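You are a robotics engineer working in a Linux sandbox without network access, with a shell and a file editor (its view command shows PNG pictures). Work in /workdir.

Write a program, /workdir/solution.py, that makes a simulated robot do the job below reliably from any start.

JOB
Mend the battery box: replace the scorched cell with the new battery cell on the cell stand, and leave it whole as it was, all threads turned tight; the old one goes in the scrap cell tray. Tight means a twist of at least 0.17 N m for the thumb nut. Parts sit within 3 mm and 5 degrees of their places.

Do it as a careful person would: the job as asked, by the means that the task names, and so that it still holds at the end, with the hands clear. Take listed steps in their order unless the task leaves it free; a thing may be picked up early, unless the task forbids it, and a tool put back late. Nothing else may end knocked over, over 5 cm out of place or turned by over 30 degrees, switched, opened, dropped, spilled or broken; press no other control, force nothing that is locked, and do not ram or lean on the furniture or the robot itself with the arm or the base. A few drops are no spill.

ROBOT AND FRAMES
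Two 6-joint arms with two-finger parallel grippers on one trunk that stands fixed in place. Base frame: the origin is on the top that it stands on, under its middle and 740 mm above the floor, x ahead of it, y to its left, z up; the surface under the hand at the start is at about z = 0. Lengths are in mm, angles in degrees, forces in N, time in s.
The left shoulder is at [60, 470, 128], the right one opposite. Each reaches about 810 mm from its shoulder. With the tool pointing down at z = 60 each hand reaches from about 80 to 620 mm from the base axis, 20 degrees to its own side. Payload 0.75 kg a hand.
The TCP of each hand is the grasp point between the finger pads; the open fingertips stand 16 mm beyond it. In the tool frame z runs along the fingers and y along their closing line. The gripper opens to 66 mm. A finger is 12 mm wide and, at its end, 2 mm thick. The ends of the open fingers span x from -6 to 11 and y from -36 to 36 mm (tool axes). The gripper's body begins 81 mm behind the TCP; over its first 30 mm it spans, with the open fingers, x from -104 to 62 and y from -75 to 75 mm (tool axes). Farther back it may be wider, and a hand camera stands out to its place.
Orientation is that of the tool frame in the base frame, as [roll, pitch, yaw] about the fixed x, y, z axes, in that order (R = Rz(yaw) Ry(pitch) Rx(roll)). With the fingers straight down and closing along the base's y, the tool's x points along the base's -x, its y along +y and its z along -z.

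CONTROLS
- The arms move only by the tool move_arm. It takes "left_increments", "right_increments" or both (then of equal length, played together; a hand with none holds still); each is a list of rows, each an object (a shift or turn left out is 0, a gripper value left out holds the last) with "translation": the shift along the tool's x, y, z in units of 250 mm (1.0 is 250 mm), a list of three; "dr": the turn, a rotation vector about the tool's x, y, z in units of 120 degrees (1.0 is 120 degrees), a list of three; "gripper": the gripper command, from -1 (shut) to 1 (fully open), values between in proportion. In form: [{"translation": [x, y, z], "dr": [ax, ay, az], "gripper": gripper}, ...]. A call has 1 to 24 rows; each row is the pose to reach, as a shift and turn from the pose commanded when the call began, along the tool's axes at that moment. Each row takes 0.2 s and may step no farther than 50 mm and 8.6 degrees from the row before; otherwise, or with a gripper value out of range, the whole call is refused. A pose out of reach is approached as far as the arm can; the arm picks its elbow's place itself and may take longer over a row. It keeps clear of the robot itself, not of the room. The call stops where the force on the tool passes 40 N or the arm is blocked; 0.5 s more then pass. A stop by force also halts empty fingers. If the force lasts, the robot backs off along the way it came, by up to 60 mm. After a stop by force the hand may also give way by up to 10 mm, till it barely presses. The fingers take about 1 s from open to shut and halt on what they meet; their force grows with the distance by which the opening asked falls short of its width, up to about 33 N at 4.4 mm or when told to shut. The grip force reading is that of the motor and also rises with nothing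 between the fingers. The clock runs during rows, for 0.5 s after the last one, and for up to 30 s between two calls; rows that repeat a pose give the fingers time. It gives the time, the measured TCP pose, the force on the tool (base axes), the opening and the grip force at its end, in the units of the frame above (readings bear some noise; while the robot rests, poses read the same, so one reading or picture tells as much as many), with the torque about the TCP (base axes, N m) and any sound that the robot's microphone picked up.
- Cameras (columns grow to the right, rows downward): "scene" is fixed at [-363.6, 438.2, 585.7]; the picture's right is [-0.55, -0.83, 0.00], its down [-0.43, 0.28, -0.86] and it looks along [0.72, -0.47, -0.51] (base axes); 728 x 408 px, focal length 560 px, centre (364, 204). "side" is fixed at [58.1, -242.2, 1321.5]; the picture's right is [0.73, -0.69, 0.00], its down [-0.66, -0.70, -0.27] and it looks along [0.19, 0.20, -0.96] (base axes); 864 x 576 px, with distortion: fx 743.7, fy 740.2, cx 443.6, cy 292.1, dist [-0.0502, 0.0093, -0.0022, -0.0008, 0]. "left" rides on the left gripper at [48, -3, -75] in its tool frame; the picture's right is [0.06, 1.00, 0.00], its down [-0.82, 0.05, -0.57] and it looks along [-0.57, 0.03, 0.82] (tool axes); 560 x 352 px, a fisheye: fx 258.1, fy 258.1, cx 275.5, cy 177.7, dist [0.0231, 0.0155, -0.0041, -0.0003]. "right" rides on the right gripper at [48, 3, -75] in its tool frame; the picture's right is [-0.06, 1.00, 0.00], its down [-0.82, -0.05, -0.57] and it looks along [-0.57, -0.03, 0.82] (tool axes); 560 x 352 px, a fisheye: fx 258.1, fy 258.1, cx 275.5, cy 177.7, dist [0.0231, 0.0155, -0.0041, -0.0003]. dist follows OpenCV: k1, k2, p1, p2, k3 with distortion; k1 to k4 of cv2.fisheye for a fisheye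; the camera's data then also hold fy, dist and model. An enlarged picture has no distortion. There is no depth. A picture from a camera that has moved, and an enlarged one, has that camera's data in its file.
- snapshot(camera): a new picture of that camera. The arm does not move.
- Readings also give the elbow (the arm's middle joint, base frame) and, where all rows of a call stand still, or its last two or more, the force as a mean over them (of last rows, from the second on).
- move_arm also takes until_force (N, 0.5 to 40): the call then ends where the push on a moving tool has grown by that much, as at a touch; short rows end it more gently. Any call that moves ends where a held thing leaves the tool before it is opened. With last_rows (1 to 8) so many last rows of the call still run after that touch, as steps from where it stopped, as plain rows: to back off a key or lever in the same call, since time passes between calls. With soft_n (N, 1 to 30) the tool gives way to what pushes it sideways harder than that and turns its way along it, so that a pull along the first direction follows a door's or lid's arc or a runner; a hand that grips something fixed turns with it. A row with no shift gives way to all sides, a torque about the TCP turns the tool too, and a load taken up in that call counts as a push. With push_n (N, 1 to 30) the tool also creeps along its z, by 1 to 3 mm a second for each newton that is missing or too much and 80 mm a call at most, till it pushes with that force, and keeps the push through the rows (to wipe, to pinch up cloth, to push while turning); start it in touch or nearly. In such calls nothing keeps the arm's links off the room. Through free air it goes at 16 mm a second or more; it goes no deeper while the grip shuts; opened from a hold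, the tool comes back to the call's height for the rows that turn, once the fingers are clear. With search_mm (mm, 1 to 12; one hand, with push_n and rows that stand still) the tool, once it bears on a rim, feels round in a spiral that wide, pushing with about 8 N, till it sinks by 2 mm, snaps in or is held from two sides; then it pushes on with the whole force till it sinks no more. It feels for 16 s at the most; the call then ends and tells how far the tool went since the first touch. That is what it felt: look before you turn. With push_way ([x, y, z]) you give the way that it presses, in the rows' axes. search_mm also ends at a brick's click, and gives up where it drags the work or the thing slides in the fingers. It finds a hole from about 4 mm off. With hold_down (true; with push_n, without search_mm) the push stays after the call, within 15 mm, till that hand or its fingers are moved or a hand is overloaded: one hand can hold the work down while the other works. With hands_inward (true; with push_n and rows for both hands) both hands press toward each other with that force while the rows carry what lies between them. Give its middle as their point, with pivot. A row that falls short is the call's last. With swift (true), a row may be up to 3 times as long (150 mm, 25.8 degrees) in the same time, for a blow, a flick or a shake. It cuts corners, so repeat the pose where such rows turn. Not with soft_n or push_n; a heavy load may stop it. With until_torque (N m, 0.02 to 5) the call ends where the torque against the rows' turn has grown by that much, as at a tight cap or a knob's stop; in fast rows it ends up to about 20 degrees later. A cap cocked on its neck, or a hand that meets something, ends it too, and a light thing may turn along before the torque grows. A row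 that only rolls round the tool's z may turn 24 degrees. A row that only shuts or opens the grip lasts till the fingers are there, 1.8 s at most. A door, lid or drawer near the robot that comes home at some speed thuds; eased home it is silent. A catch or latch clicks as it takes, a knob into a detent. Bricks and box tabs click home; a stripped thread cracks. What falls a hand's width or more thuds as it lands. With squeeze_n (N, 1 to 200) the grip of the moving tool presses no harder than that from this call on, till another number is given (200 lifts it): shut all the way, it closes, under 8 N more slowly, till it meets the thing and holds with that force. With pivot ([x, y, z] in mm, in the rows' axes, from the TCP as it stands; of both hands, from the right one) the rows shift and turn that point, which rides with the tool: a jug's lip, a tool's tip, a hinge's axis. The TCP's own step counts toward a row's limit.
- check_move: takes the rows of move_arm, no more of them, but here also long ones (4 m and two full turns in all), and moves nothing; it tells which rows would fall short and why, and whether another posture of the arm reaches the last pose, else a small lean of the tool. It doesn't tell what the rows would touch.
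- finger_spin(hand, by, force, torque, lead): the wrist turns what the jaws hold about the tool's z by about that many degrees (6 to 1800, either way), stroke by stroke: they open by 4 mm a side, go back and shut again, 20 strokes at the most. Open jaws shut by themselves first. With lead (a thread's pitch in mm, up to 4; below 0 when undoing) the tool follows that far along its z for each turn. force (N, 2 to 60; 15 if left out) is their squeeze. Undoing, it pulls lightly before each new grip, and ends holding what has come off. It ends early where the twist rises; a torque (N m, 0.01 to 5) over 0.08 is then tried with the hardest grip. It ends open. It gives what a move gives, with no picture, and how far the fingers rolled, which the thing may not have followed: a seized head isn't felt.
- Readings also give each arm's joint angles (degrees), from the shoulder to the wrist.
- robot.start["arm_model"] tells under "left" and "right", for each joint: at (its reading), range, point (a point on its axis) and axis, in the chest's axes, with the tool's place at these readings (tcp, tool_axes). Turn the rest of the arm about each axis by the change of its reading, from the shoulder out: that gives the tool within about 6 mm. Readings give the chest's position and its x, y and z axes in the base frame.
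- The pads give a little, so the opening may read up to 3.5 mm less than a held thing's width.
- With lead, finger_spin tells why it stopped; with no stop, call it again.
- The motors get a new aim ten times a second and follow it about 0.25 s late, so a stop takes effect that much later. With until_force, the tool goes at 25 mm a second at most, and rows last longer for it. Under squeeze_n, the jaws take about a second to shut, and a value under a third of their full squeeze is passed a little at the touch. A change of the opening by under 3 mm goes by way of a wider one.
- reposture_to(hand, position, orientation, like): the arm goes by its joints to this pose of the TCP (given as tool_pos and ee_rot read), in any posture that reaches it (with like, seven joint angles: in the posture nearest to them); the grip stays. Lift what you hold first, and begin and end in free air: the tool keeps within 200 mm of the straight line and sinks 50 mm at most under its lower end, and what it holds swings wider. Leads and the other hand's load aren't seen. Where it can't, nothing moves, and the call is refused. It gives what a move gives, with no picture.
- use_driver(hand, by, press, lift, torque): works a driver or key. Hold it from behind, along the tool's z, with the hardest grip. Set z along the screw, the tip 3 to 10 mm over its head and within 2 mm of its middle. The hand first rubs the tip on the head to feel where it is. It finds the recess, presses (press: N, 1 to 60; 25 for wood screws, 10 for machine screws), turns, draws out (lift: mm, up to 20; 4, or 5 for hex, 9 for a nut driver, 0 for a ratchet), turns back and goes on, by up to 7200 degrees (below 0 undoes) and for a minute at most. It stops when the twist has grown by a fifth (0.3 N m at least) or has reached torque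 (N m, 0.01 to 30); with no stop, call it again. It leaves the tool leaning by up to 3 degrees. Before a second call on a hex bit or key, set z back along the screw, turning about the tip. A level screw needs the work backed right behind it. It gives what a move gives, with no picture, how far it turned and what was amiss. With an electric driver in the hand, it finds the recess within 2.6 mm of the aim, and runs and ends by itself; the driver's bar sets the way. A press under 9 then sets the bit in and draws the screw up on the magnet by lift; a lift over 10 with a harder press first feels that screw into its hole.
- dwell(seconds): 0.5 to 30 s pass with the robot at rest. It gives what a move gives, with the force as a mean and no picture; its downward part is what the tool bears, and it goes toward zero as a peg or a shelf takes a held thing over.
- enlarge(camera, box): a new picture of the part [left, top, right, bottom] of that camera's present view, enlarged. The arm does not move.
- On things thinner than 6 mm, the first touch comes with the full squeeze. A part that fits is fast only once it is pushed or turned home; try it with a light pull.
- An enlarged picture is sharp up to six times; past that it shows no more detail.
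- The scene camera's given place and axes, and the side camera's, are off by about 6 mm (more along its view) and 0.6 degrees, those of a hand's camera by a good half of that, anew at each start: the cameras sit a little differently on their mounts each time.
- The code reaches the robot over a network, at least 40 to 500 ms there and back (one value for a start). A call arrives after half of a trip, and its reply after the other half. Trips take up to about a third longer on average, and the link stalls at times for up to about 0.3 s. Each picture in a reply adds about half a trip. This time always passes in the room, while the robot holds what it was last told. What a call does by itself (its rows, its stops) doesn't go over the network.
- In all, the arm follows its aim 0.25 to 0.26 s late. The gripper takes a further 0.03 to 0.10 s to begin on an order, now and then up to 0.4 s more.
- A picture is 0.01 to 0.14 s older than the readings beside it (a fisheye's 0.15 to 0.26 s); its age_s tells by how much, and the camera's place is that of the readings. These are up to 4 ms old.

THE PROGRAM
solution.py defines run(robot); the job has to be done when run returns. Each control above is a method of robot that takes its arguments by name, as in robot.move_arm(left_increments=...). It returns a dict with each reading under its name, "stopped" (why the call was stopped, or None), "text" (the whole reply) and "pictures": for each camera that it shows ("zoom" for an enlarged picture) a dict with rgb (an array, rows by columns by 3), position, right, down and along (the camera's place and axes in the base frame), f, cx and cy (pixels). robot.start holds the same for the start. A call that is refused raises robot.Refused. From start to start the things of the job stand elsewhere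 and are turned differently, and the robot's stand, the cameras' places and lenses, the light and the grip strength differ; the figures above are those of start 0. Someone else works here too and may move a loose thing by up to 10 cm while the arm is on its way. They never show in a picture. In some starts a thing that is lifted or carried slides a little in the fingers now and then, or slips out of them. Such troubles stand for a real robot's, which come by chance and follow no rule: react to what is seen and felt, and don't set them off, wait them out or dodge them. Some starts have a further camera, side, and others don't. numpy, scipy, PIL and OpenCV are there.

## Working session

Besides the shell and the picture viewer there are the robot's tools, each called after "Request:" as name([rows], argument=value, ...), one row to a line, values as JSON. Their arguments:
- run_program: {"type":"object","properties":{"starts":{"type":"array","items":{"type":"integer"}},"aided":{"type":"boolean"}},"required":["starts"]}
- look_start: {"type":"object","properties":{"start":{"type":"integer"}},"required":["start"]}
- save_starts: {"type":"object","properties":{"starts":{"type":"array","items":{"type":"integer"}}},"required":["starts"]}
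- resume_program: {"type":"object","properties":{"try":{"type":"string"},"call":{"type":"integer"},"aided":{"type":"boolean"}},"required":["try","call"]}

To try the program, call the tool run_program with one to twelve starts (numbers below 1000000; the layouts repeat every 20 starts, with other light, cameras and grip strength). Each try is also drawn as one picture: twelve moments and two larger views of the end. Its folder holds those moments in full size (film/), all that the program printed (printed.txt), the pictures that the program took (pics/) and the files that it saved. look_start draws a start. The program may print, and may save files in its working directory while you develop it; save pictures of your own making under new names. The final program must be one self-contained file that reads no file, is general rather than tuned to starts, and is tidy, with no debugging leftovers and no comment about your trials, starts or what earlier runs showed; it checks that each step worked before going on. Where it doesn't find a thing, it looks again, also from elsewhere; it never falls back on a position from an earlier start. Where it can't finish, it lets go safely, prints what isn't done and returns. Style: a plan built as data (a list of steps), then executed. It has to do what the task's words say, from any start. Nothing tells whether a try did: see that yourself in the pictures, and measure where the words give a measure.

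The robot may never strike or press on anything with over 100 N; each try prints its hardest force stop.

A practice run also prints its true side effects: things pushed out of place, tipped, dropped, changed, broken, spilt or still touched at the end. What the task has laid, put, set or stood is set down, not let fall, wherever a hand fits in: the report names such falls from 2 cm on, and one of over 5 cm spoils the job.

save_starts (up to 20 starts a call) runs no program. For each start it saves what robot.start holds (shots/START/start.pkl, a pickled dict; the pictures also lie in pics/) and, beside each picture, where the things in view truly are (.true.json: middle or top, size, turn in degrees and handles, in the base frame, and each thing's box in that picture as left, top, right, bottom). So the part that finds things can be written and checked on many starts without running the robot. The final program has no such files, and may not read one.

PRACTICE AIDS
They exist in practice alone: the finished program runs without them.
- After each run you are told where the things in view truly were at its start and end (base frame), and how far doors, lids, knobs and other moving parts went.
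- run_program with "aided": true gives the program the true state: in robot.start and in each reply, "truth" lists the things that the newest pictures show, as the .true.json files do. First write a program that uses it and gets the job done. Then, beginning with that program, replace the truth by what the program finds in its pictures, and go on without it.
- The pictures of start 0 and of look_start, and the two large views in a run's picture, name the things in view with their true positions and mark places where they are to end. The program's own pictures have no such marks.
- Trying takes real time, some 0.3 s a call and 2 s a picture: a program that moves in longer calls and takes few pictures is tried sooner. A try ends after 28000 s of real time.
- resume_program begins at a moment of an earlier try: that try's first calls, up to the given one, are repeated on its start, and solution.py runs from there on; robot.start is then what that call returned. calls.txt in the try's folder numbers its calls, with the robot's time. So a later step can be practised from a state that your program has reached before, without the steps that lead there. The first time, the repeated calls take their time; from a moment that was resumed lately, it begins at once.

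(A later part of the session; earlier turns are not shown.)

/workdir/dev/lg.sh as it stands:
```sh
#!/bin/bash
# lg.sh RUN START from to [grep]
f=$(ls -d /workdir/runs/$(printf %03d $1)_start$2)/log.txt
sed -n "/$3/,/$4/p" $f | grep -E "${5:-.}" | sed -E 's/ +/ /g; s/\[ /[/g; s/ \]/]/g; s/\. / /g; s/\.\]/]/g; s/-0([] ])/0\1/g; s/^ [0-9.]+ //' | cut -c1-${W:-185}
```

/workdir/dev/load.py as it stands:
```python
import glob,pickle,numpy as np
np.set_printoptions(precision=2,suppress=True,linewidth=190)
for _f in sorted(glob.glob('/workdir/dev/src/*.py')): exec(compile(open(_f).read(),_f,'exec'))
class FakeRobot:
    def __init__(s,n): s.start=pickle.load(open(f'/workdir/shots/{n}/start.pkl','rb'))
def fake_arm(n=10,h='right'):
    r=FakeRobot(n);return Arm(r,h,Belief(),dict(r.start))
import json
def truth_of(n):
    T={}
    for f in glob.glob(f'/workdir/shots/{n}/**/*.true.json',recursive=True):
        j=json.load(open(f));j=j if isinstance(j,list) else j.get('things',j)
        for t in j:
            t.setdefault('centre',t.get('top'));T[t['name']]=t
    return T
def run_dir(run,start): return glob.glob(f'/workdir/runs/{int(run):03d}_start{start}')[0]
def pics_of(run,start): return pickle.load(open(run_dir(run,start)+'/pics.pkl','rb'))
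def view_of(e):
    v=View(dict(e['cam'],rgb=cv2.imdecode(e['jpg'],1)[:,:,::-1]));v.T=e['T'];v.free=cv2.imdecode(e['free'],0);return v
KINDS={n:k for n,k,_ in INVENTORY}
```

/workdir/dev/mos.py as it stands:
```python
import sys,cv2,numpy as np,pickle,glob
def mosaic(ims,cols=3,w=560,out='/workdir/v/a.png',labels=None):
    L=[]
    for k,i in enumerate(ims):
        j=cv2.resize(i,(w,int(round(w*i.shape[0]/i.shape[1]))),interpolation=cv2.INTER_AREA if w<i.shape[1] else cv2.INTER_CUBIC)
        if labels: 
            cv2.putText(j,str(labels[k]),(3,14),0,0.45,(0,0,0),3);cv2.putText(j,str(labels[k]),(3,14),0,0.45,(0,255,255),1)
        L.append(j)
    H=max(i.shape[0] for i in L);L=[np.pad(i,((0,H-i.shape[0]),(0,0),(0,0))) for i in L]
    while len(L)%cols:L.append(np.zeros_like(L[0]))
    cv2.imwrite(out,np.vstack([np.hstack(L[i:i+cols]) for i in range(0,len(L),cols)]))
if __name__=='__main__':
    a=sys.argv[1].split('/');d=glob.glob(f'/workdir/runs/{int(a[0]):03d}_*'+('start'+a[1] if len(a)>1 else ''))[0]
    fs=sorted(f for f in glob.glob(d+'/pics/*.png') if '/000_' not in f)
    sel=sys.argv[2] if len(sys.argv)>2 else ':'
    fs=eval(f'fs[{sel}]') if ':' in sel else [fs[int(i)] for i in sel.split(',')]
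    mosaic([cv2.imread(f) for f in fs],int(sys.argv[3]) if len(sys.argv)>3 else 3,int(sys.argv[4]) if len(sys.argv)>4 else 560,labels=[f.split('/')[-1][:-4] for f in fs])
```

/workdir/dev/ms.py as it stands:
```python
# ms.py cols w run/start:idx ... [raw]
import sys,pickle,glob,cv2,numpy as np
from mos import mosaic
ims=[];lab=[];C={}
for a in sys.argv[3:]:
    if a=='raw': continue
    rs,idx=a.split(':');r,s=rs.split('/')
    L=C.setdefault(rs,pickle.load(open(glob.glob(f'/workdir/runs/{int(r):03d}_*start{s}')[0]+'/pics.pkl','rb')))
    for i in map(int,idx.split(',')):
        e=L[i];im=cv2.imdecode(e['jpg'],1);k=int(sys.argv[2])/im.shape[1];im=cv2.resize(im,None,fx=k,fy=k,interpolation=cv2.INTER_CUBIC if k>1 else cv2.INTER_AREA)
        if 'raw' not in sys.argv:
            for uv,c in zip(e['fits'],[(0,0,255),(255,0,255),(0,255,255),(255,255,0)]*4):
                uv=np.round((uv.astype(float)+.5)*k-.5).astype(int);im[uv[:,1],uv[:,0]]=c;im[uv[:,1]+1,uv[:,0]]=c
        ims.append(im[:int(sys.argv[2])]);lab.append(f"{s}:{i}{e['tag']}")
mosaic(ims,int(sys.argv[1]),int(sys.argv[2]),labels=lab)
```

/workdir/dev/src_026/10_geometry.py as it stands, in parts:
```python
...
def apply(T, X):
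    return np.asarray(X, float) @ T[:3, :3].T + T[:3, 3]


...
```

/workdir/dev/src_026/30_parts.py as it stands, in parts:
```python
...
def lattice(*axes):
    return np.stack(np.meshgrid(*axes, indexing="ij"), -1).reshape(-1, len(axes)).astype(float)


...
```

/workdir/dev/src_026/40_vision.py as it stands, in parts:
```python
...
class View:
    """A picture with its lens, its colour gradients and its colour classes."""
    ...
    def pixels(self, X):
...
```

Request:
resume_program(try="026_start203", call=163)

```text
start 203: the program ran to its end; ended at 223 s after 0 calls; force stops 0; side effects: bb cell is still touched; picture: runs/028_start203/film.png
truly, at the start (base frame, mm): battery cell middle [268.0, -173.0, 33.0], turned 84.0 degrees; battery hood middle [210.0, -40.0, 63.0], turned -90.0 degrees; thumb nut middle [210.0, 26.0, 109.0], turned -90.0 degrees; thumb nut middle [210.0, -106.0, 109.0], turned -90.0 degrees; scrap cell tray top [190.0, 290.0, 3.0], turned -90.0 degrees; battery box leaflet middle [447.0, 42.0, 133.0], turned -73.0 degrees; cell carrier middle [210.0, -40.0, 60.0], turned -90.0 degrees; scrap cell tray middle [190.0, 290.0, 15.0], turned -90.0 degrees; cell stand middle [150.0, -280.0, 9.0], turned -90.0 degrees
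truly, at the end (base frame, mm): battery cell middle [139.0, -173.0, 59.0], turned 102.0 degrees; battery hood middle [210.0, -40.0, 63.0], turned -90.0 degrees; thumb nut middle [210.0, 26.0, 109.0], turned -90.0 degrees; thumb nut middle [210.0, -106.0, 109.0], turned -90.0 degrees; scrap cell tray top [190.0, 290.0, 3.0], turned -90.0 degrees; cell stand middle [150.0, -280.0, 9.0], turned -90.0 degrees; cell carrier middle [210.0, -40.0, 60.0], turned -90.0 degrees; scrap cell tray middle [190.0, 290.0, 15.0], turned -90.0 degrees; battery box leaflet middle [447.0, 42.0, 133.0], turned -73.0 degrees; steel weight middle [-65.0, 160.0, 10.0], turned -92.0 degrees
t: 223.0
left_tool_pos: [256.6, 455.2, 310.1]
left_ee_rot: [178.0, -2.0, -179.3]
left_wrist_force: [-0.4, -0.8, -0.8]
left_moment: [0.02, 0.04, 0.0]
left_grip_width: 65.9
left_finger_force: 0.1
left_joint angles: [6.1, -26.8, 0.0, 100.0, -1.9, 109.1, 6.1]
left_elbow: [-21.9, 478.9, 423.0]
right_tool_pos: [134.2, -178.8, 73.0]
right_ee_rot: [-179.2, 43.5, -108.0]
right_wrist_force: [-1.6, -1.0, -1.2]
right_moment: [-0.01, -0.02, -0.1]
right_grip_width: 16.8
right_finger_force: 32.8
right_joint angles: [79.8, -20.3, 0.0, 155.3, -73.1, 6.5, 78.7]
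right_elbow: [51.0, -516.9, 429.9]
right hand out of reach, approached as far as the arm can: row 7 (row 7: the arm can't take that pose from this posture; short by 4.0 mm and 6.0 degrees)
right joints allow a turn about the tool's z of: [100.0, -250.0]
chest position: [0.1, 0.1, 127.9]
chest axes: [[1.0, 0.0, 0.0], [0.0, 1.0, 0.0], [0.0, 0.0, 1.0]
['stopped', 'text', 't', 'left_tool_pos', 'left_ee_rot', 'left_wrist_force', 'left_moment', 'left_grip_width', 'left_finger_force', 'left_joint angles', 'left_elbow', 'right_tool_pos', 'right_ee_rot', 'right_wrist_force', 'right_moment', 'right_grip_width', 'right_finger_force', 'right_joint angles', 'right_elbow', 'right hand out of reach, approached as far as the arm can', "right joints allow a turn about the tool's z of", 'chest position', 'chest axes', 'pictures', 'arm_model']
```

```bash
cd /workdir; tail -4 runs/026_start203/calls.txt; sed -n 324,328p runs/026_start204/calls.txt; sed -n 207,210p runs/026_start211/calls.txt; cat > solution.py <<'E'
def run(robot):
    print([l for l in robot.start["text"].split("\n") if not l.startswith(("left_","right_","chest")) or "joint" in l], robot.start["stopped"])
E
```

```text
161 218.0 s move_arm
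162 221.0 s move_arm
163 223.0 s move_arm
164 225.2 s move_arm
324 506.0 s move_arm
325 510.4 s move_arm
326 516.0 s move_arm
327 518.5 s move_arm
328 520.4 s move_arm
207 315.7 s move_arm
208 319.0 s move_arm
209 321.0 s move_arm
210 322.1 s dwell
```

Request:
resume_program(try="026_start211", call=209)

```text
start 211: the program ran to its end; ended at 321 s after 0 calls; force stops 0; side effects: none; picture: runs/029_start211/film.png
truly, at the start (base frame, mm): battery cell middle [78.0, -137.0, 33.0], turned -86.0 degrees; battery hood middle [210.0, -90.0, 63.0], turned -90.0 degrees; thumb nut middle [210.0, -24.0, 109.0], turned -90.0 degrees; thumb nut middle [210.0, -156.0, 109.0], turned -90.0 degrees; scrap cell tray top [190.0, 240.0, 3.0], turned -90.0 degrees; battery box leaflet middle [395.0, -146.0, 133.0], turned -85.0 degrees; cell carrier middle [210.0, -90.0, 60.0], turned -90.0 degrees; scrap cell tray middle [190.0, 240.0, 15.0], turned -90.0 degrees; cell stand middle [150.0, -330.0, 9.0], turned -90.0 degrees; steel weight middle [-65.0, 110.0, 10.0], turned -92.0 degrees
truly, at the end (base frame, mm): battery cell middle [92.0, -87.0, 9.0], turned 44.0 degrees; battery hood middle [210.0, -90.0, 63.0], turned -90.0 degrees; thumb nut middle [210.0, -24.0, 109.0], turned -90.0 degrees; thumb nut middle [210.0, -156.0, 109.0], turned -90.0 degrees; scrap cell tray top [190.0, 240.0, 3.0], turned -90.0 degrees; cell carrier middle [210.0, -90.0, 60.0], turned -90.0 degrees; cell stand middle [150.0, -330.0, 9.0], turned -90.0 degrees; battery box leaflet middle [395.0, -146.0, 133.0], turned -85.0 degrees; steel weight middle [-65.0, 110.0, 10.0], turned -92.0 degrees; scrap cell tray middle [190.0, 240.0, 15.0], turned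 -90.0 degrees
['t: 321.0', 'left_joint angles: [94.6, 32.1, 0.0, 60.8, -26.9, 68.0, -125.5]', "left hand out of reach, approached as far as the arm can: row 7 (row 7: the arm would meet the robot's body; short by 34.0 mm and 1.0 degrees)", 'right_joint angles: [0.8, -23.2, 0.0, 97.4, -0.5, 107.2, -3.2]', "left joints allow a turn about the tool's z of: [50.0, -300.0]"] None
```

```bash
cd /workdir/dev; W=175 ./lg.sh 26 201 "_miss board" "take_off bar" | grep -v "search" | head -60;  W=175 ./lg.sh 26 204 "take_off hood" "_miss hood" | head -30
```

```text
1070.5 c583 == _miss board cpu 154
1070.5 c583 misses 2
1070.5 c583 == _neat board cpu 154
1070.5 c583 > pick_up board
1070.5 c583 > straddle right board
1070.5 c583 mv r [320.1 -18 265] h-90 err [-51.5 -435.9 42.6] F-6.4 o65.8 top 290 
1070.5 c583 TROUBLE the right hand does not reach [354 -97 265]
1070.5 c583 > pick_up board
1070.5 c583 > straddle right board
1077.8 c585 mv r [320.3 -38 214] h90 err [4.2 -2.5 -1.2] F-6.7 o41.8 top 289 
1080.6 c586 mv r [320.3 -38 56] h90 err [2.4 1.2 1.5] F3.7 o41.8 
1081.8 c588 p115 r board table FAIL 0.28/0.29 n576 [-5.7 5.6 -0.6 -0.1 0.8 -0.3] at [320.2 -28 0] tilt 0.0 TRUE [322 -118 5] tilt 0 yaw -90.0 d [-7.1 82.4 0]
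1081.8 c588 TROUBLE the board is not seen where it should be
1081.8 c588 > find board
1085.4 c589 mv r [322.6 -36.8 213.6] h90 err [-0.9 -1.3 -1] F-6.9 o41.8 
1088.1 c590 mv r [294.8 -71.1 200] h60 err [-0.4 0.4 0.7] F-1.7 o65.8 top 200 
1089.4 c592 > find_in board
1089.4 c592 > identify board
1096.9 c593 mv r [304.7 -140.8 153] h53 err [1.3 -0.3 1.4] F1.1 o65.8 top 174 
1106.1 c597 p118 r board table ok 0.92 n659 [0 0.1 -0.5 0 0.1 0] at [327.4 -110.4 0] tilt 0.0 TRUE [322 -118 5] tilt 0 yaw -90.0 d [0.1 0 0]
1106.1 c597 > pick_up board
1106.1 c597 > straddle right board
1115.5 c599 mv r [327.4 -109 140.9] h-90 err [-0.1 0.5 0] F0.7 o41.8 top 151 
1117.5 c600 mv r [327.4 -109 63] h-90 err [0 0.1 -0.1] F4.7 o41.8 
1118.8 c602 p119 r board table ok 0.91 n549 [0 0.1 -0.3 0.1 0.1 0] at [327.5 -110.6 0] tilt 0.0 TRUE [322 -118 5] tilt 0 yaw -90.0 d [0.2 -0.2 0]
1121.7 c603 mv r [327.5 -130.5 43] h-90 err [-0.5 0.7 0] F3.5 o41.8 
1123.2 c604 mv r [327.5 -130.5 31.3] h-90 err [-0.5 0.1 -0.5] F4.0 o41.8 
1124.4 c605 mv r [327.5 -130.5 25.3] h-90 err [-0.4 0.3 0.2] F3.7 o41.8 
1125.5 c606 mv r [327.5 -130.5 20.8] h-90 err [-0.2 -0.1 2.9] F13.3 o42.5 
1131.1 c613 !! move_arm stopped in row 1 (right hand): the force on the tool passed its limit at 44 N (the readings are from after the stop); the commanded pose is now the mea
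1132.3 c613 TROUBLE stopped in row 1 (right hand): the force on the tool passed its limit at 44 N (the readings are from after the stop); the commanded pose is now the measure
1132.3 c613 == lay cpu 168
1132.3 c613 == open cpu 168
1134.7 c615 == take_off bar cpu 168
c470 == take_off hood cpu 125
c470 > find hood
c471 mv r [165.7 -84 142.2] h90 err [-0.3 -1.2 -1.6] F-6.1 o59.9 
c472 mv r [153 -135.6 200] h74 err [-0.5 -0.5 -0.4] F-4.5 o65.9 top 200 
c474 > find_in hood
c474 search p86 [(0.54, [290.0, -31.0], -23, 0), (0.53, [266.0, -171.0], -23, 0), (0.52, [258.0, -203.0], -30, 0)]
c474 > identify hood
c475 mv r [151.5 -136.3 216.4] h74 err [-0.9 -0.4 1.1] F-5.5 o65.9 
c476 mv r [149.3 -141.6 225] h75 err [0.7 -0.6 0] F-4.6 o65.9 
c478 search p87 [(0.38, [160.0, -111.0], -90, 0), (0.36, [140.0, -115.0], 0, 0), (0.34, [140.0, -87.0], 0, 0)]
c480 p88 r hood table ok 0.67/0.67 n165 [0.5 0.1 -0.4 -0.1 0 0] at [146.5 -112.3 0] tilt 0.0 TRUE [160 -89 75] tilt 6 yaw -90.0 d [-16 -24.6 -36.5]
c480 > pick_up hood
c480 > straddle right hood
c481 mv r [146.3 -147.3 218] h90 err [-0.7 0.9 2] F1.5 o59.9 top 223 
c482 mv r [146.3 -147.3 123] h90 err [-0.3 1.5 3.5] F11.4 o59.9 
c484 p89 r hood table ok 0.61/0.61 n165 [3.4 -2.2 -0.6 -0.1 0 0.1] at [149.6 -114.1 0] tilt 0.0 TRUE [159 -88 75] tilt 11 yaw -90.0 d [-11.8 -27.4 -36.5]
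c485 mv r [149.6 -125.6 113] h90 err [7.3 -6.1 9] F21.8 o59.9 
c488 p90 r hood table FAIL 0.54/0.64 n116 [3.6 -7.8 0.1 -0.1 0 -0.1] at [149.6 -114.1 0] tilt 0.0 TRUE [162 -86 74] tilt 16 yaw -90.0 d [-14.8 -29.4 -35.5]
c488 TROUBLE the hood is not seen where it should be
c488 > find hood
c489 mv r [157.3 -131.8 145] h88 err [-4.1 0.8 -9] F-6.2 o59.9 
c490 mv r [137.4 -162.6 200] h76 err [-4.7 0.3 1.6] F-5.6 o65.9 top 200 
c492 > find_in hood
c492 search p91 [(0.55, [246.0, -134.0], 0, 0), (0.54, [250.0, -166.0], 0, 0), (0.53, [242.0, -234.0], -15, 0)]
c492 > identify hood
c493 mv r [147.5 -141.8 225] h75 err [-1 0.2 -2.2] F-5.5 o65.9 top 225 
c495 search p92 [(0.34, [190.0, -75.0], -82, 0), (0.3, [142.0, -115.0], 0, 0), (0.28, [158.0, -111.0], -82, 0)]
c497 p93 r hood table ok 0.64/0.65 n166 [1 0.1 -0.2 0 0 -0.1] at [146.2 -111.9 0] tilt 0.0 TRUE [161 -86 74] tilt 15 yaw -90.0 d [-17.3 -27.2 -35.5]
c497 > pick_up hood
c497 > straddle right hood
```

```bash
cd /workdir/dev; for s in 209 218 219; do echo == $s; W=150 ./lg.sh 26 $s "take_off board" "_miss board" | grep -v "search.*\[\]" | head -17; done; grep -B6 '!!.*force' ../runs/026_start218/log.txt | cut -c1-150
```

```text
== 209
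1168.1 c631 == take_off board cpu 104
1168.1 c631 > find board
1169.7 c632 mv r [211.2 -88.2 142.9] h90 err [-0.8 -0.6 -0.6] F-5.2 o41.8 
1172.2 c633 mv r [192.9 -137.8 200] h68 err [0.4 -0.5 1.3] F-3.8 o65.8 top 200 
1173.6 c635 > find_in board
1173.6 c635 search p114 [(0.43, [180.0, -99.0], 0, 0), (0.43, [180.0, -67.0], 0, 0), (0.42, [148.0, -183.0], -90, 0)]
1173.6 c635 search p114 [(0.43, [148.0, -179.0], -75, 9), (0.43, [180.0, -99.0], 0, 9), (0.43, [180.0, -71.0], 0, 9)]
1173.6 c635 search p114 [(0.62, [380.0, -155.0], 172, 20), (0.6, [376.0, -199.0], -7, 20), (0.56, [380.0, -167.0], 38, 20)]
1173.6 c635 search p114 [(0.61, [180.0, -139.0], 0, 20), (0.56, [180.0, -119.0], 0, 20), (0.52, [180.0, -99.0], 0, 20)]
1173.6 c635 > identify board
1182.0 c636 mv r [175.8 -135.6 175] h71 err [-0.6 0.4 -1.5] F3.2 o65.8 
1183.7 c637 mv r [175.8 -135.6 153] h71 err [0.8 0 0.8] F2.8 o65.8 
1185.2 c639 search p115 [(0.41, [180.0, -127.0], 0, 0), (0.35, [180.0, -103.0], 0, 0), (0.26, [180.0, -79.0], 0, 0)]
1185.2 c639 search p115 [(0.3, [180.0, -127.0], 0, 9), (0.3, [172.0, -107.0], -165, 9), (0.26, [180.0, -103.0], 0, 9)]
1185.2 c639 search p115 [(0.26, [180.0, -107.0], 0, 20), (0.24, [180.0, -83.0], 180, 20), (0.2, [172.0, -127.0], 7, 20)]
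1185.2 c639 search p115 [(0.61, [180.0, -127.0], 0, 20), (0.52, [180.0, -107.0], 0, 20), (0.52, [180.0, -87.0], 0, 20)]
1195.8 c641 p116 r board table FAIL 0.67/0.67 n37 [14.7 -2.1 0 0 0 0] at [189.3 -103.4 0] tilt 0.0 TRUE [132 -91 5] tilt 180 yaw -110.0 d [53.2 -10.4 
== 218
1145.0 c701 == take_off board cpu 103
1145.0 c701 > find board
1146.3 c702 mv l [208 19.4 142] h-90 err [0 0.1 1.1] F-3.8 o41.9 
1148.0 c703 mv l [192.1 70.5 200] h-72 err [-0.5 0.1 0.3] F1.9 o65.8 top 200 
1149.2 c705 > find_in board
1149.2 c705 search p120 [(0.62, [372.0, 79.0], 0, 0), (0.6, [280.0, 131.0], -82, 0), (0.59, [312.0, 131.0], -90, 0)]
1149.2 c705 search p120 [(0.6, [280.0, 131.0], -82, 9), (0.6, [276.0, 131.0], 98, 9), (0.59, [312.0, 131.0], -90, 9)]
1149.2 c705 search p120 [(0.62, [372.0, 111.0], 0, 20), (0.61, [260.0, 131.0], 105, 20), (0.59, [312.0, 131.0], -90, 20)]
1149.2 c705 search p120 [(0.62, [372.0, 79.0], 0, 20), (0.62, [372.0, 79.0], 180, 20), (0.6, [280.0, 131.0], -82, 20)]
1149.2 c705 > identify board
1156.1 c706 mv l [193.5 59.4 183.3] h-72 err [0.6 0.2 0.3] F-2.3 o65.8 
1157.5 c707 mv l [193.5 59.4 153] h-72 err [0.4 -1.1 0.3] F2.9 o65.8 
1158.7 c709 search p121 [(0.2, [233.0, -5.0], -98, 9)]
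1158.7 c709 search p121 [(0.2, [233.0, -5.0], 75, 20)]
1163.8 c710 mv l [261.4 90.9 153] h-92 err [-1.2 0.4 0] F1.0 o65.8 top 153 
1171.5 c713 mv l [120.3 43 153] h-52 err [0.5 -0.7 -1.6] F-1.8 o65.8 top 153 
1172.7 c715 > identify board
== 219
1339.0 c715 == take_off board cpu 114
1339.0 c715 > find board
1340.5 c716 mv r [305.1 -89 143.1] h90 err [0.2 0.7 -1.1] F-4.9 o41.9 
1343.4 c717 mv r [277.6 -132.2 200] h57 err [0.1 -0.7 1.8] F0.9 o65.8 top 200 
1344.8 c719 > find_in board
1344.8 c719 search p124 [(0.42, [169.0, -134.0], 15, 0), (0.32, [473.0, 14.0], 60, 0), (0.31, [365.0, -178.0], -52, 0)]
1344.8 c719 search p124 [(0.5, [473.0, 74.0], 23, 9), (0.47, [473.0, 62.0], 172, 9), (0.43, [469.0, 6.0], -128, 9)]
1344.8 c719 search p124 [(0.84, [473.0, 6.0], 30, 20), (0.81, [473.0, 26.0], 23, 20), (0.79, [469.0, 38.0], 172, 20)]
1344.8 c719 search p124 [(0.42, [169.0, -134.0], 15, 20), (0.38, [149.0, -102.0], -60, 20), (0.36, [473.0, 6.0], 68, 20)]
1344.8 c719 > identify board
1351.3 c720 mv r [285.8 -123.1 182.7] h57 err [-0.2 0.8 -0.3] F-1.1 o65.8 
1353.0 c721 mv r [285.8 -123.1 153] h57 err [0.3 1.3 -0.9] F2.7 o65.8 
1359.3 c724 mv r [222.5 -88.4 153] h37 err [-1.1 -2 1.3] F-4.3 o65.8 top 153 
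1360.7 c726 > identify board
1368.7 c727 mv r [269.2 -451.7 312] h5 err [0.4 -1.2 -3.4] F-4.8 o65.8 top 312 
1373.8 c728 mv l [369.5 159.5 214] h-45 err [2.3 2.3 -0.7] F-5.6 o65.7 top 290 
1375.3 c729 mv l [369.5 159.5 203] h-45 err [1.1 -0.3 -0.8] F4.4 o65.7 
4522.9 c1722    search p396 [(0.67, [128.0, -420.0], 30, 0), (0.65, [120.0, -400.0], 30, 0), (0.63, [424.0, -80.0], 0, 0)]
4522.9 c1722    search p396 [(0.72, [620.0, -296.0], 165, 9), (0.71, [620.0, -400.0], 165, 9), (0.7, [620.0, -352.0], 165, 9)]
4522.9 c1722    search p396 [(0.88, [148.0, -184.0], 7, 20), (0.88, [612.0, -312.0], 135, 20), (0.85, [604.0, -336.0], 158, 20)]
4522.9 c1722    search p396 [(0.68, [128.0, -408.0], -150, 20), (0.67, [128.0, -420.0], 30, 20), (0.65, [120.0, -400.0], 30, 20)]
4522.9 c1722    > identify board
4530.3 c1723      mv l [269.2 451.7 312. ] h-5 err [-3.   0.4  0.4] F-4.8 o65.8 top 312 
4536.1 c1725      !! move_arm stopped in row 5 (right hand): the force on the tool passed its limit at 42 N (the readings are from after the stop); th
```

```bash
cd /workdir/dev; grep -B3 -h "TROUBLE.*slipped" ../runs/0{19,20,21,22,24,26}_*/log.txt | cut -c1-150 | head -40; grep -l "TROUBLE.*slipped" ../runs/0{19,20,21,22,24,26}_*/log.txt; ls -d ../runs/0{19,20,21,22,24,26}_* | wc -l; python3 ms.py 3 520 26/204:86,87,88 26/209:114 26/218:120 26/219:124
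```

```text
1100.4 c626   > sight_rods left bar
1100.4 c627     !! move_arm stopped in row 16 (left hand): the held thing left the tool; the commanded pose is now the measured one []
1105.1 c627     mv l [260.2  49.5 151. ] h-89 err [ 80.   90.7 -12. ] F0.4 o0.0 top 151 
1105.1 c627     TROUBLE the bar has slipped out of the fingers
--
 512.4 c260   mv r [265.1 -28.9 125.7] h90 err [-0.5 -1.1 -3.2] F-5.9 o39.1  T
 512.4 c261   !! move_arm stopped in row 10 (right hand): the held thing left the tool; the commanded pose is now the measured one []
 515.0 c261   mv r [265.1 -28.9 202.7] h90 err [  0.    0.2 -27.5] F2.8 o0.0  
 515.0 c261   TROUBLE the hood has slipped out of the fingers
../runs/022_start102/log.txt
../runs/024_start201/log.txt
58grep: ../runs/019_*/log.txt: No such file or directory
grep: ../runs/019_*/log.txt: No such file or directory
```

View /workdir/v/a.png

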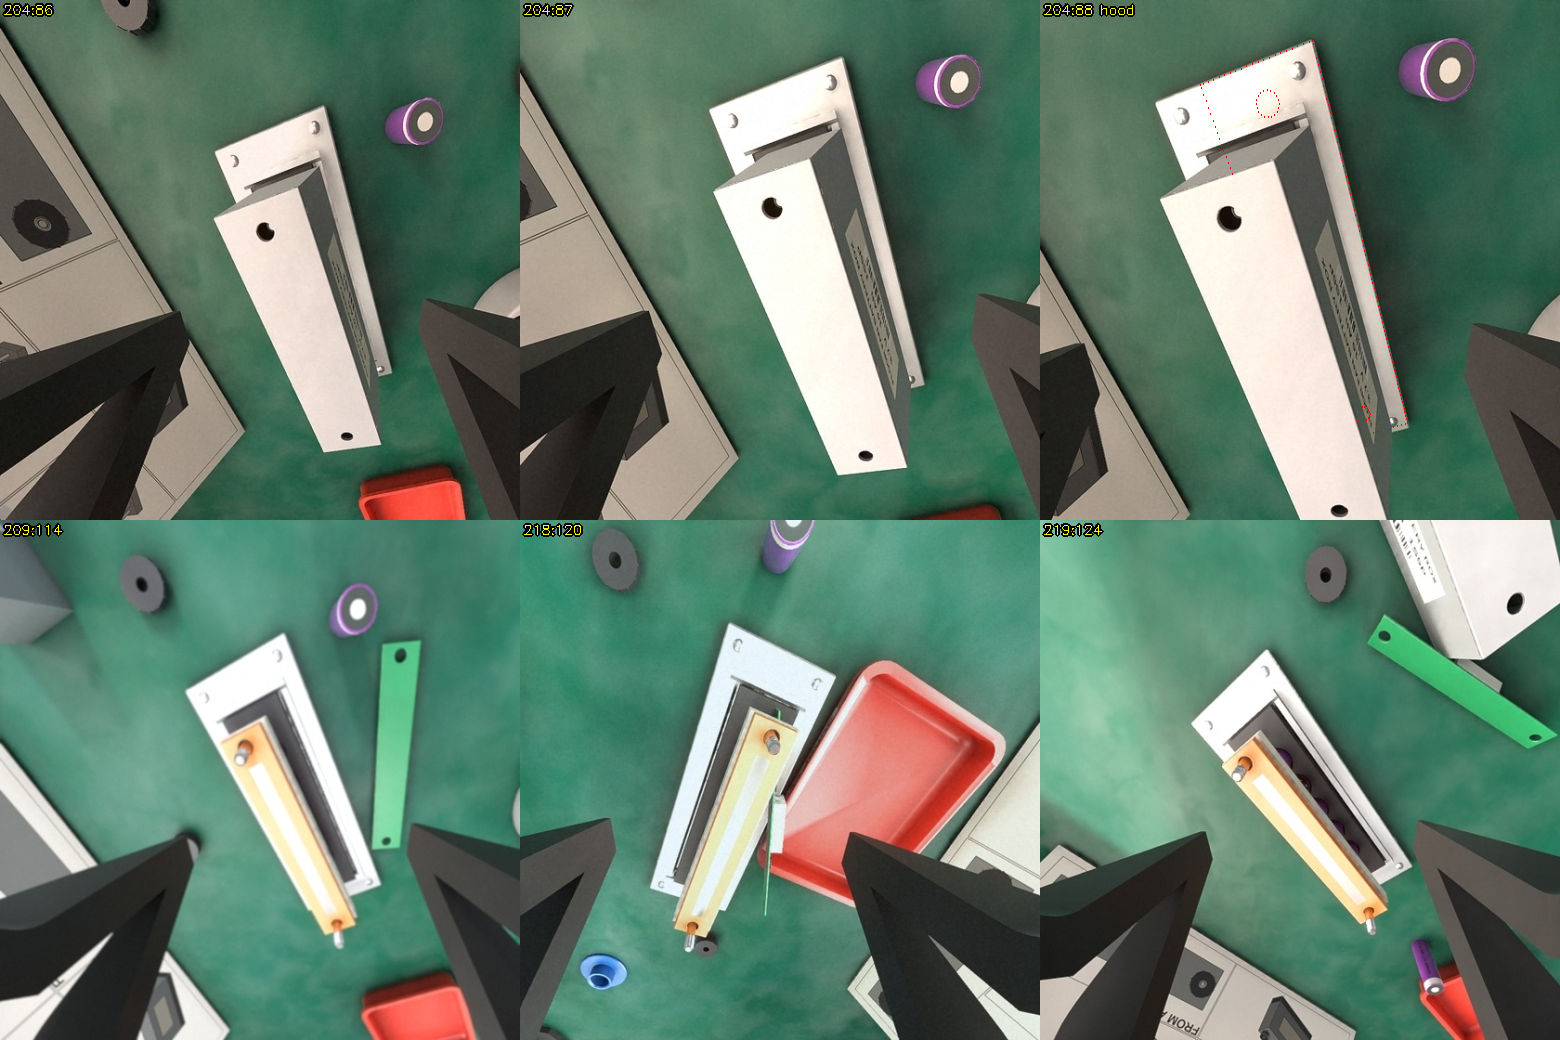

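```bash
cd /workdir/dev; grep -B16 -A3 '!!.*force' ../runs/026_start218/log.txt | grep -v search | cut -c1-150; for s in 204 209 218 219; do echo == $s; grep -E "==|let_go|TROUBLE|FAIL" -A0 ../runs/026_start$s/log.txt | grep -v "^--" | sed -n '/_lay new/,/_perch board/p' | grep -E "TROUBLE|FAIL" | cut -c1-190; done;  W=150 ./lg.sh 26 219 "take_off hood" "_miss hood" | grep -v "search" | head -32
```

```text
4487.4 c1714    > identify board
4503.3 c1716      mv l [269.2 451.7 312. ] h-5 err [ 0.7  1.2 -9.6] F-5.3 o65.8 top 312 
4508.9 c1717      mv r [  30.2 -121.8  183. ] h95 err [ 3.1 -2.3 -9.7] F-3.5 o65.9 top 286 
4521.7 c1720  mv l [114.4 267.2 312. ] h-75 err [ 1.2  0.6 -3.3] F-5.5 o65.8 top 312 
4522.9 c1722  > find_in board
4522.9 c1722    > identify board
4530.3 c1723      mv l [269.2 451.7 312. ] h-5 err [-3.   0.4  0.4] F-4.8 o65.8 top 312 
4536.1 c1725      !! move_arm stopped in row 5 (right hand): the force on the tool passed its limit at 42 N (the readings are from after the stop); th
4537.5 c1725      mv r [ 484. -416.  214.] h7 err [-19.7  32.9 -43.4] F4.0 o65.9 top 214 
4537.5 c1725      TROUBLE stopped in row 5 (right hand): the force on the tool passed its limit at 42 N (the readings are from after the stop); the co
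4537.5 c1725> find board
== 204
 821.8 c488     p90 r hood table FAIL 0.54/0.64 n116 [ 3.6 -7.8  0.1 -0.1 -0.  -0.1] at [ 149.6 -114.1   -0. ] tilt 0.0  TRUE [162. -86.  74.] tilt 16 yaw -90.0 d [-14.8 -29.4 -35.5]
 821.8 c488     TROUBLE the hood is not seen where it should be
 847.0 c505     p95 r hood table FAIL 0.56/0.66 n119 [ 3.7 -6.5 -0.2 -0.  -0.  -0. ] at [ 149.4 -113.6   -0. ] tilt 0.0  TRUE [162. -86.  74.] tilt 16 yaw -90.0 d [-15.1 -29.  -35.5]
 847.0 c505     TROUBLE the hood is not seen where it should be
 872.1 c522     p100 r hood table FAIL 0.60/0.74 n106 [  2.6 -11.1   0.3   0.1  -0.   -0.1] at [ 149.6 -113.7   -0. ] tilt 0.0  TRUE [163. -86.  74.] tilt 17 yaw -89.0 d [-15.9 -29.  -35.5]
 872.1 c522     TROUBLE the hood is not seen where it should be
 899.2 c541     p105 r hood table FAIL 0.57/0.61 n127 [ 2.8 -4.6  0.1 -0.1 -0.  -0. ] at [ 149.4 -112.9   -0. ] tilt 0.0  TRUE [162. -86.  74.] tilt 16 yaw -90.0 d [-15.  -28.3 -35.5]
 899.2 c541     TROUBLE the hood is not seen where it should be
 923.8 c558     p110 r hood table FAIL 0.58/0.60 n127 [ 2.8 -4.3 -0.  -0.1  0.   0. ] at [ 149.4 -113.3   -0. ] tilt 0.0  TRUE [162. -86.  74.] tilt 16 yaw -90.0 d [-15.1 -28.6 -35.5]
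 923.8 c558     TROUBLE the hood is not seen where it should be
 944.3 c571     p114 r hood table FAIL 0.67/0.78 n104 [  3.5 -16.   -0.1   0.1   0.1  -0.1] at [ 145.7 -110.4    0. ] tilt 0.0  TRUE [162. -86.  74.] tilt 16 yaw -90.0 d [-18.8 -25.7 -35.5]
 944.3 c571     TROUBLE the hood is not seen where it should be
== 209
 904.5 c462     p87 r nest fixed FAIL 0.00/0.00 n0 [0. 0. 0. 0. 0. 0.] at [214.3 -92.1  -0.1] tilt 0.3  
 946.6 c486       p91 r hood table FAIL 0.58/0.54 n259 [-6.2 -4.7 -0.2 -0.   0.   0. ] at [ 196.9 -117.9    0. ] tilt 0.0  TRUE [211. -89.  75.] tilt 7 yaw -90.0 d [-18.2 -26.8 -36.5]
 989.4 c512     p97 r nest fixed FAIL 0.00/0.00 n0 [0. 0. 0. 0. 0. 0.] at [214.3 -92.1  -0.1] tilt 0.3  
== 218
 591.4 c367     p76 l left nut table FAIL 0.77/0.86 n192 [ 0.6 -0.1  0.1  0.3 -0.   0.1] at [259.9 189.    0. ] tilt 0.0  TRUE [267. 175.  12.] tilt 90 yaw 180.0 d [-1.3  0.4  0. ]
 591.4 c367     TROUBLE the left nut is not seen where it should be
 899.0 c533     p97 l nest fixed FAIL 0.00/0.00 n0 [0. 0. 0. 0. 0. 0.] at [204.4  23.6  -0.2] tilt 0.0  
 950.5 c572     p103 l nest fixed FAIL 0.00/0.00 n0 [0. 0. 0. 0. 0. 0.] at [204.4  23.6  -0.2] tilt 0.0  
== 219
1057.8 c532     p96 r nest fixed FAIL 0.00/0.00 n0 [0. 0. 0. 0. 0. 0.] at [307.4 -90.2  -0.1] tilt 0.2  
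1070.7 c542     p97 r nest fixed FAIL 0.00/0.00 n0 [0. 0. 0. 0. 0. 0.] at [307.4 -90.2  -0.1] tilt 0.2  
1124.3 c572     p102 r hood table FAIL 0.17/0.67 n163 [23.1 -1.4  0.2 -0.1  0.1  0.3] at [ 284.5 -112.8   -0. ] tilt 0.0  TRUE [310. -90.  63.] tilt 0 yaw -90.0 d [-23.  -22.6 -24.5]
1124.3 c572     TROUBLE the hood is not seen where it should be
1169.5 c598     p107 r nest fixed FAIL 0.00/0.00 n0 [0. 0. 0. 0. 0. 0.] at [307.4 -90.2  -0.1] tilt 0.2  
1095.0 c557 == take_off hood cpu 96
1095.0 c557 > find hood
1096.7 c558 mv r [305.9 -87 142.1] h91 err [-1.2 -1.3 -0.2] F-6.0 o60.1 
1099.6 c559 mv r [278.7 -131.4 200] h57 err [0.9 -1.4 0.3] F0.7 o65.9 top 200 
1100.9 c561 > find_in hood
1100.9 c561 > identify hood
1104.7 c562 mv r [279.3 -133 219.7] h57 err [0.5 -0.3 2] F-4.4 o65.9 
1105.8 c563 mv r [278.7 -136.5 225] h57 err [0.5 1.1 -1.2] F-4.5 o65.9 
1111.4 c567 p101 r hood table ok 0.62/0.61 n230 [-6.2 -0.4 -1 -0.1 0.1 0] at [284.5 -112.8 0] tilt 0.0 TRUE [312 -90 75] tilt 7 yaw -90.0 d [-25 -22.6
1111.4 c567 > pick_up hood
1111.4 c567 > straddle right hood
1121.0 c569 mv r [284.5 -107.8 182.7] h-89 err [-1.9 0.3 -3.4] F0.9 o60.1 top 223 
1122.9 c570 mv r [284.5 -107.8 123] h-89 err [1.6 1.9 3.4] F2.4 o60.1 
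1124.3 c572 p102 r hood table FAIL 0.17/0.67 n163 [23.1 -1.4 0.2 -0.1 0.1 0.3] at [284.5 -112.8 0] tilt 0.0 TRUE [310 -90 63] tilt 0 yaw -90.0 d [-23 
1124.3 c572 TROUBLE the hood is not seen where it should be
1124.3 c572 > find hood
1126.9 c573 mv r [286.1 -106 141.7] h-89 err [-0.5 -0.5 0] F-4.7 o60.1 
1135.3 c575 mv r [257.9 -155.1 200] h58 err [-1.3 0.2 -0.3] F-3.3 o65.9 top 200 
1136.7 c577 > find_in hood
1136.7 c577 > identify hood
1141.1 c578 mv r [276.1 -136.7 225] h57 err [1.7 -1.6 -0.7] F-5.3 o65.9 top 225 
1146.4 c582 p105 r hood box ok 0.96 n428 [-0.2 -0.1 -0.1 0.1 0.1 -0.1] at [306.7 -89.6 23.3] tilt 0.4 TRUE [310 -90 63] tilt 0 yaw -90.0 d [-0.6 0.5 -
1146.4 c582 > draw_out right hood
1146.4 c582 > straddle right hood
1150.1 c583 mv r [307.5 -109.6 163.6] h91 err [0.6 0.9 0.4] F-1.9 o60.1 top 210 
1151.6 c584 mv r [307.5 -109.6 146.3] h91 err [-0.5 0.1 0.3] F3.0 o60.1 
1152.9 c586 p106 r nest fixed ok 0.99 n191 [0.4 0.1 1 0 -0.1 0] at [307.4 -90.2 -0.1] tilt 0.2 
1152.9 c586 p106 r hood box ok 0.96 n239 [0.4 0.5 -0.4 0.5 0 0] at [307.1 -89.1 22.9] tilt 0.6 TRUE [310 -90 63] tilt 0 yaw -90.0 d [-0.2 0.7 -1.6]
1156.4 c587 mv r [307.6 -86.3 135.9] h91 err [0 0.7 -1.1] F-1.4 o60.1 
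1158.5 c588 mv r [307.6 -86.3 112.9] h91 err [0 0.3 1.5] F3.6 o60.1 
1160.0 c589 mv r [307.6 -86.3 106.9] h91 err [-0.5 -0.1 -0.5] F3.5 o60.1 
1161.3 c590 mv r [307.6 -86.3 102.4] h91 err [-1.5 -1.2 -1.8] F0.1 o60.1 
```

```bash
cd /workdir/dev; python3 - <<'E'
from load import *
from mos import mosaic
d=run_dir(26,218);P=pics_of(26,218);S=pickle.load(open(d+'/states.pkl','rb'))['end']
H=S['standing'];im=cv2.applyColorMap(np.uint8(np.clip(H/280*255,0,255)),cv2.COLORMAP_TURBO);im[H==0]=255;im=cv2.resize(im,None,fx=5,fy=5,interpolation=0)
for p in ((464,-383),(484,-416)): cv2.circle(im,(int((p[1]+755)/2),int((p[0]+305)/2)),4,(255,0,255),-1)
f=sorted(glob.glob(d+'/film/*'));print(f[-4:])
mosaic([im[::-1,::-1].copy(),cv2.imdecode(P[396]['jpg'],1),cv2.imread(f[-1]),cv2.imread(f[-2])],2,700)
E
sed -n 1722,1727p ../runs/026_start218/calls.txt; grep -B1 -A12 '!!.*force' ../runs/026_start218/log.txt | grep -v search | cut -c1-250 | tail -9; grep " mv r\|mv r" ../runs/026_start218/log.txt | grep -B3 "c1725" | cut -c1-150
```

```text
['/workdir/runs/026_start218/film/08_3184s.png', '/workdir/runs/026_start218/film/09_3913s.png', '/workdir/runs/026_start218/film/10_4582s.png', '/workdir/runs/026_start218/film/11_5356s.png']
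1722 4523.0 s snapshot
1723 4530.3 s move_arm
1724 4536.1 s move_arm
1725 4537.5 s move_arm
1726 4541.5 s move_arm
1727 4546.6 s move_arm
4536.1 c1725      !! move_arm stopped in row 5 (right hand): the force on the tool passed its limit at 42 N (the readings are from after the stop); the commanded pose is now the measured one []
4537.5 c1725      mv r [ 484. -416.  214.] h7 err [-19.7  32.9 -43.4] F4.0 o65.9 top 214 
4537.5 c1725      TROUBLE stopped in row 5 (right hand): the force on the tool passed its limit at 42 N (the readings are from after the stop); the commanded pose is now the measured one
4537.5 c1725> find board
4541.5 c1726  mv r [ 269.2 -451.7  312. ] h5 err [-4.   1.5 -2.8] F-6.2 o65.9 top 312 
4546.6 c1727  mv l [192.1  70.5 200. ] h-72 err [ 0.6  0.2 -8.2] F-4.0 o65.8 top 285 
4547.8 c1729  > find_in board
4547.8 c1729    > identify board
4556.6 c1730      mv l [193.7  59.7 175.4] h-72 err [-0.9 -0.5 -1.1] F3.3 o65.8  
4466.4 c1707      mv r [ 470.2 -431.   203. ] h5 err [-0.8 -1.9 -3.5] F-4.1 o65.9 top 280 
4479.1 c1710      mv r [ 269.2 -451.7  312. ] h5 err [-2.2 -0.1  2.1] F-5.5 o65.9 top 312 
4508.9 c1717      mv r [  30.2 -121.8  183. ] h95 err [ 3.1 -2.3 -9.7] F-3.5 o65.9 top 286 
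4537.5 c1725      mv r [ 484. -416.  214.] h7 err [-19.7  32.9 -43.4] F4.0 o65.9 top 214 
```

View /workdir/v/a.png

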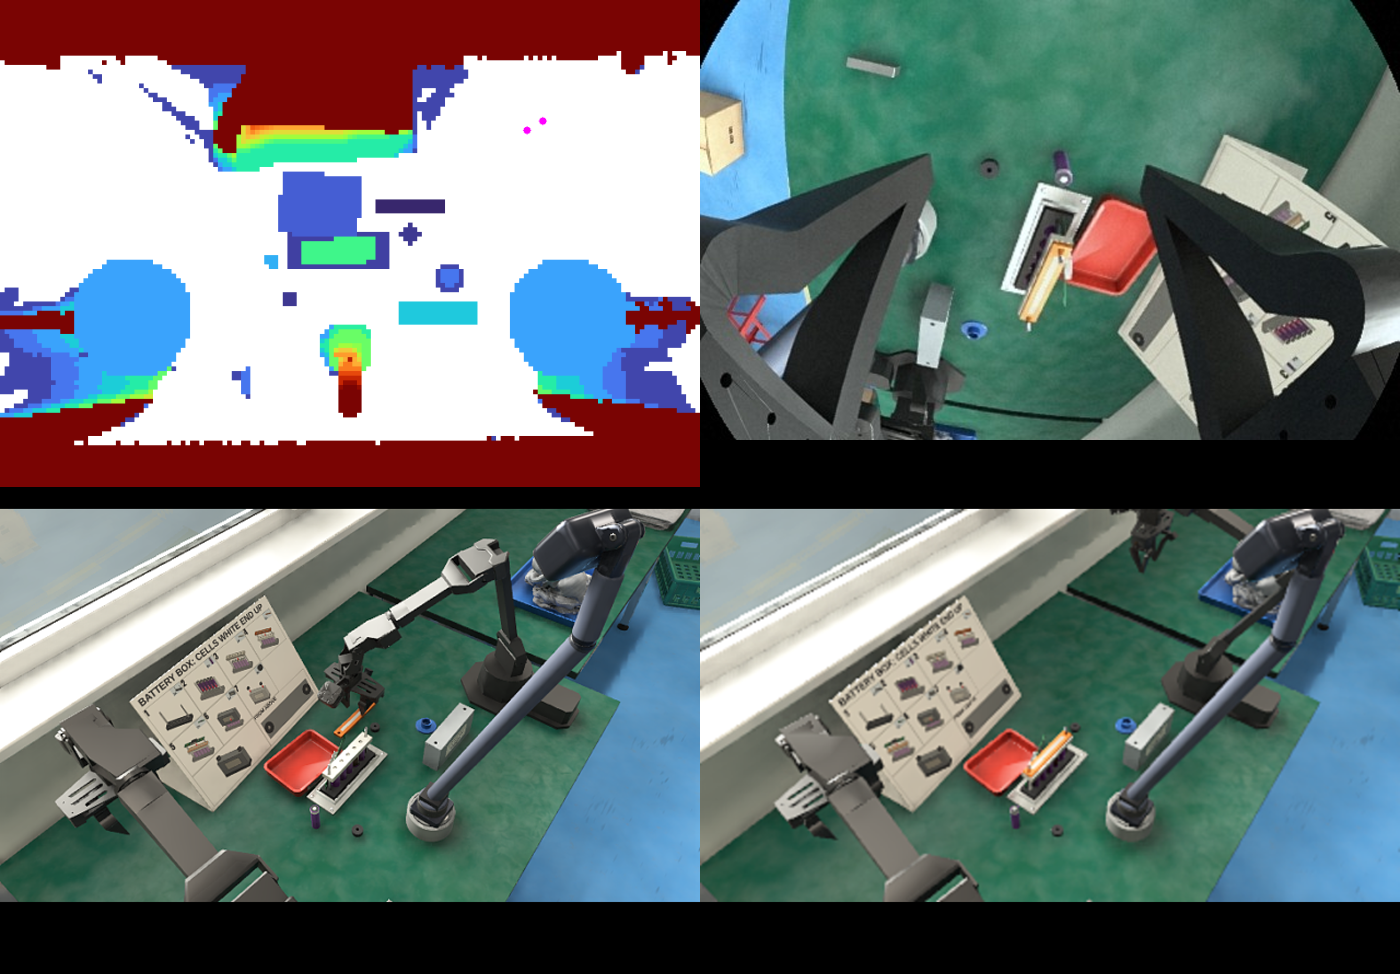

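```bash
cd /workdir/dev; python3 - <<'E'
from load import *
from mos import mosaic
ims=[]
for n in (0,8):
  r=FakeRobot(n);bx=truth_of(n)['battery hood']['centre']
  for c in ('scene','side'):
    if c not in r.start['pictures']: continue
    v=View(r.start['pictures'][c]);im=v.rgb[:,:,::-1].copy();print(n,c,v.T[:3,3])
    for (dx,z),col in (((430,0),(0,0,255)),((380,260),(255,0,0)),((380,220),(0,255,255))):
        for p in v.pixels(apply(inv(v.T),lattice([bx[0]+dx],np.arange(-700,700,40),[z]))): cv2.circle(im,(int(p[0]),int(p[1])),1,col,-1)
    ims.append(im)
mosaic(ims,2,760)
E
```

```text
0 scene [-363.6  438.2  585.7]
0 side [  58.1 -242.2 1321.5]
8 scene [-574.6  754.9  919.1]
8 side [-448.5 -732.5  525.1]
```

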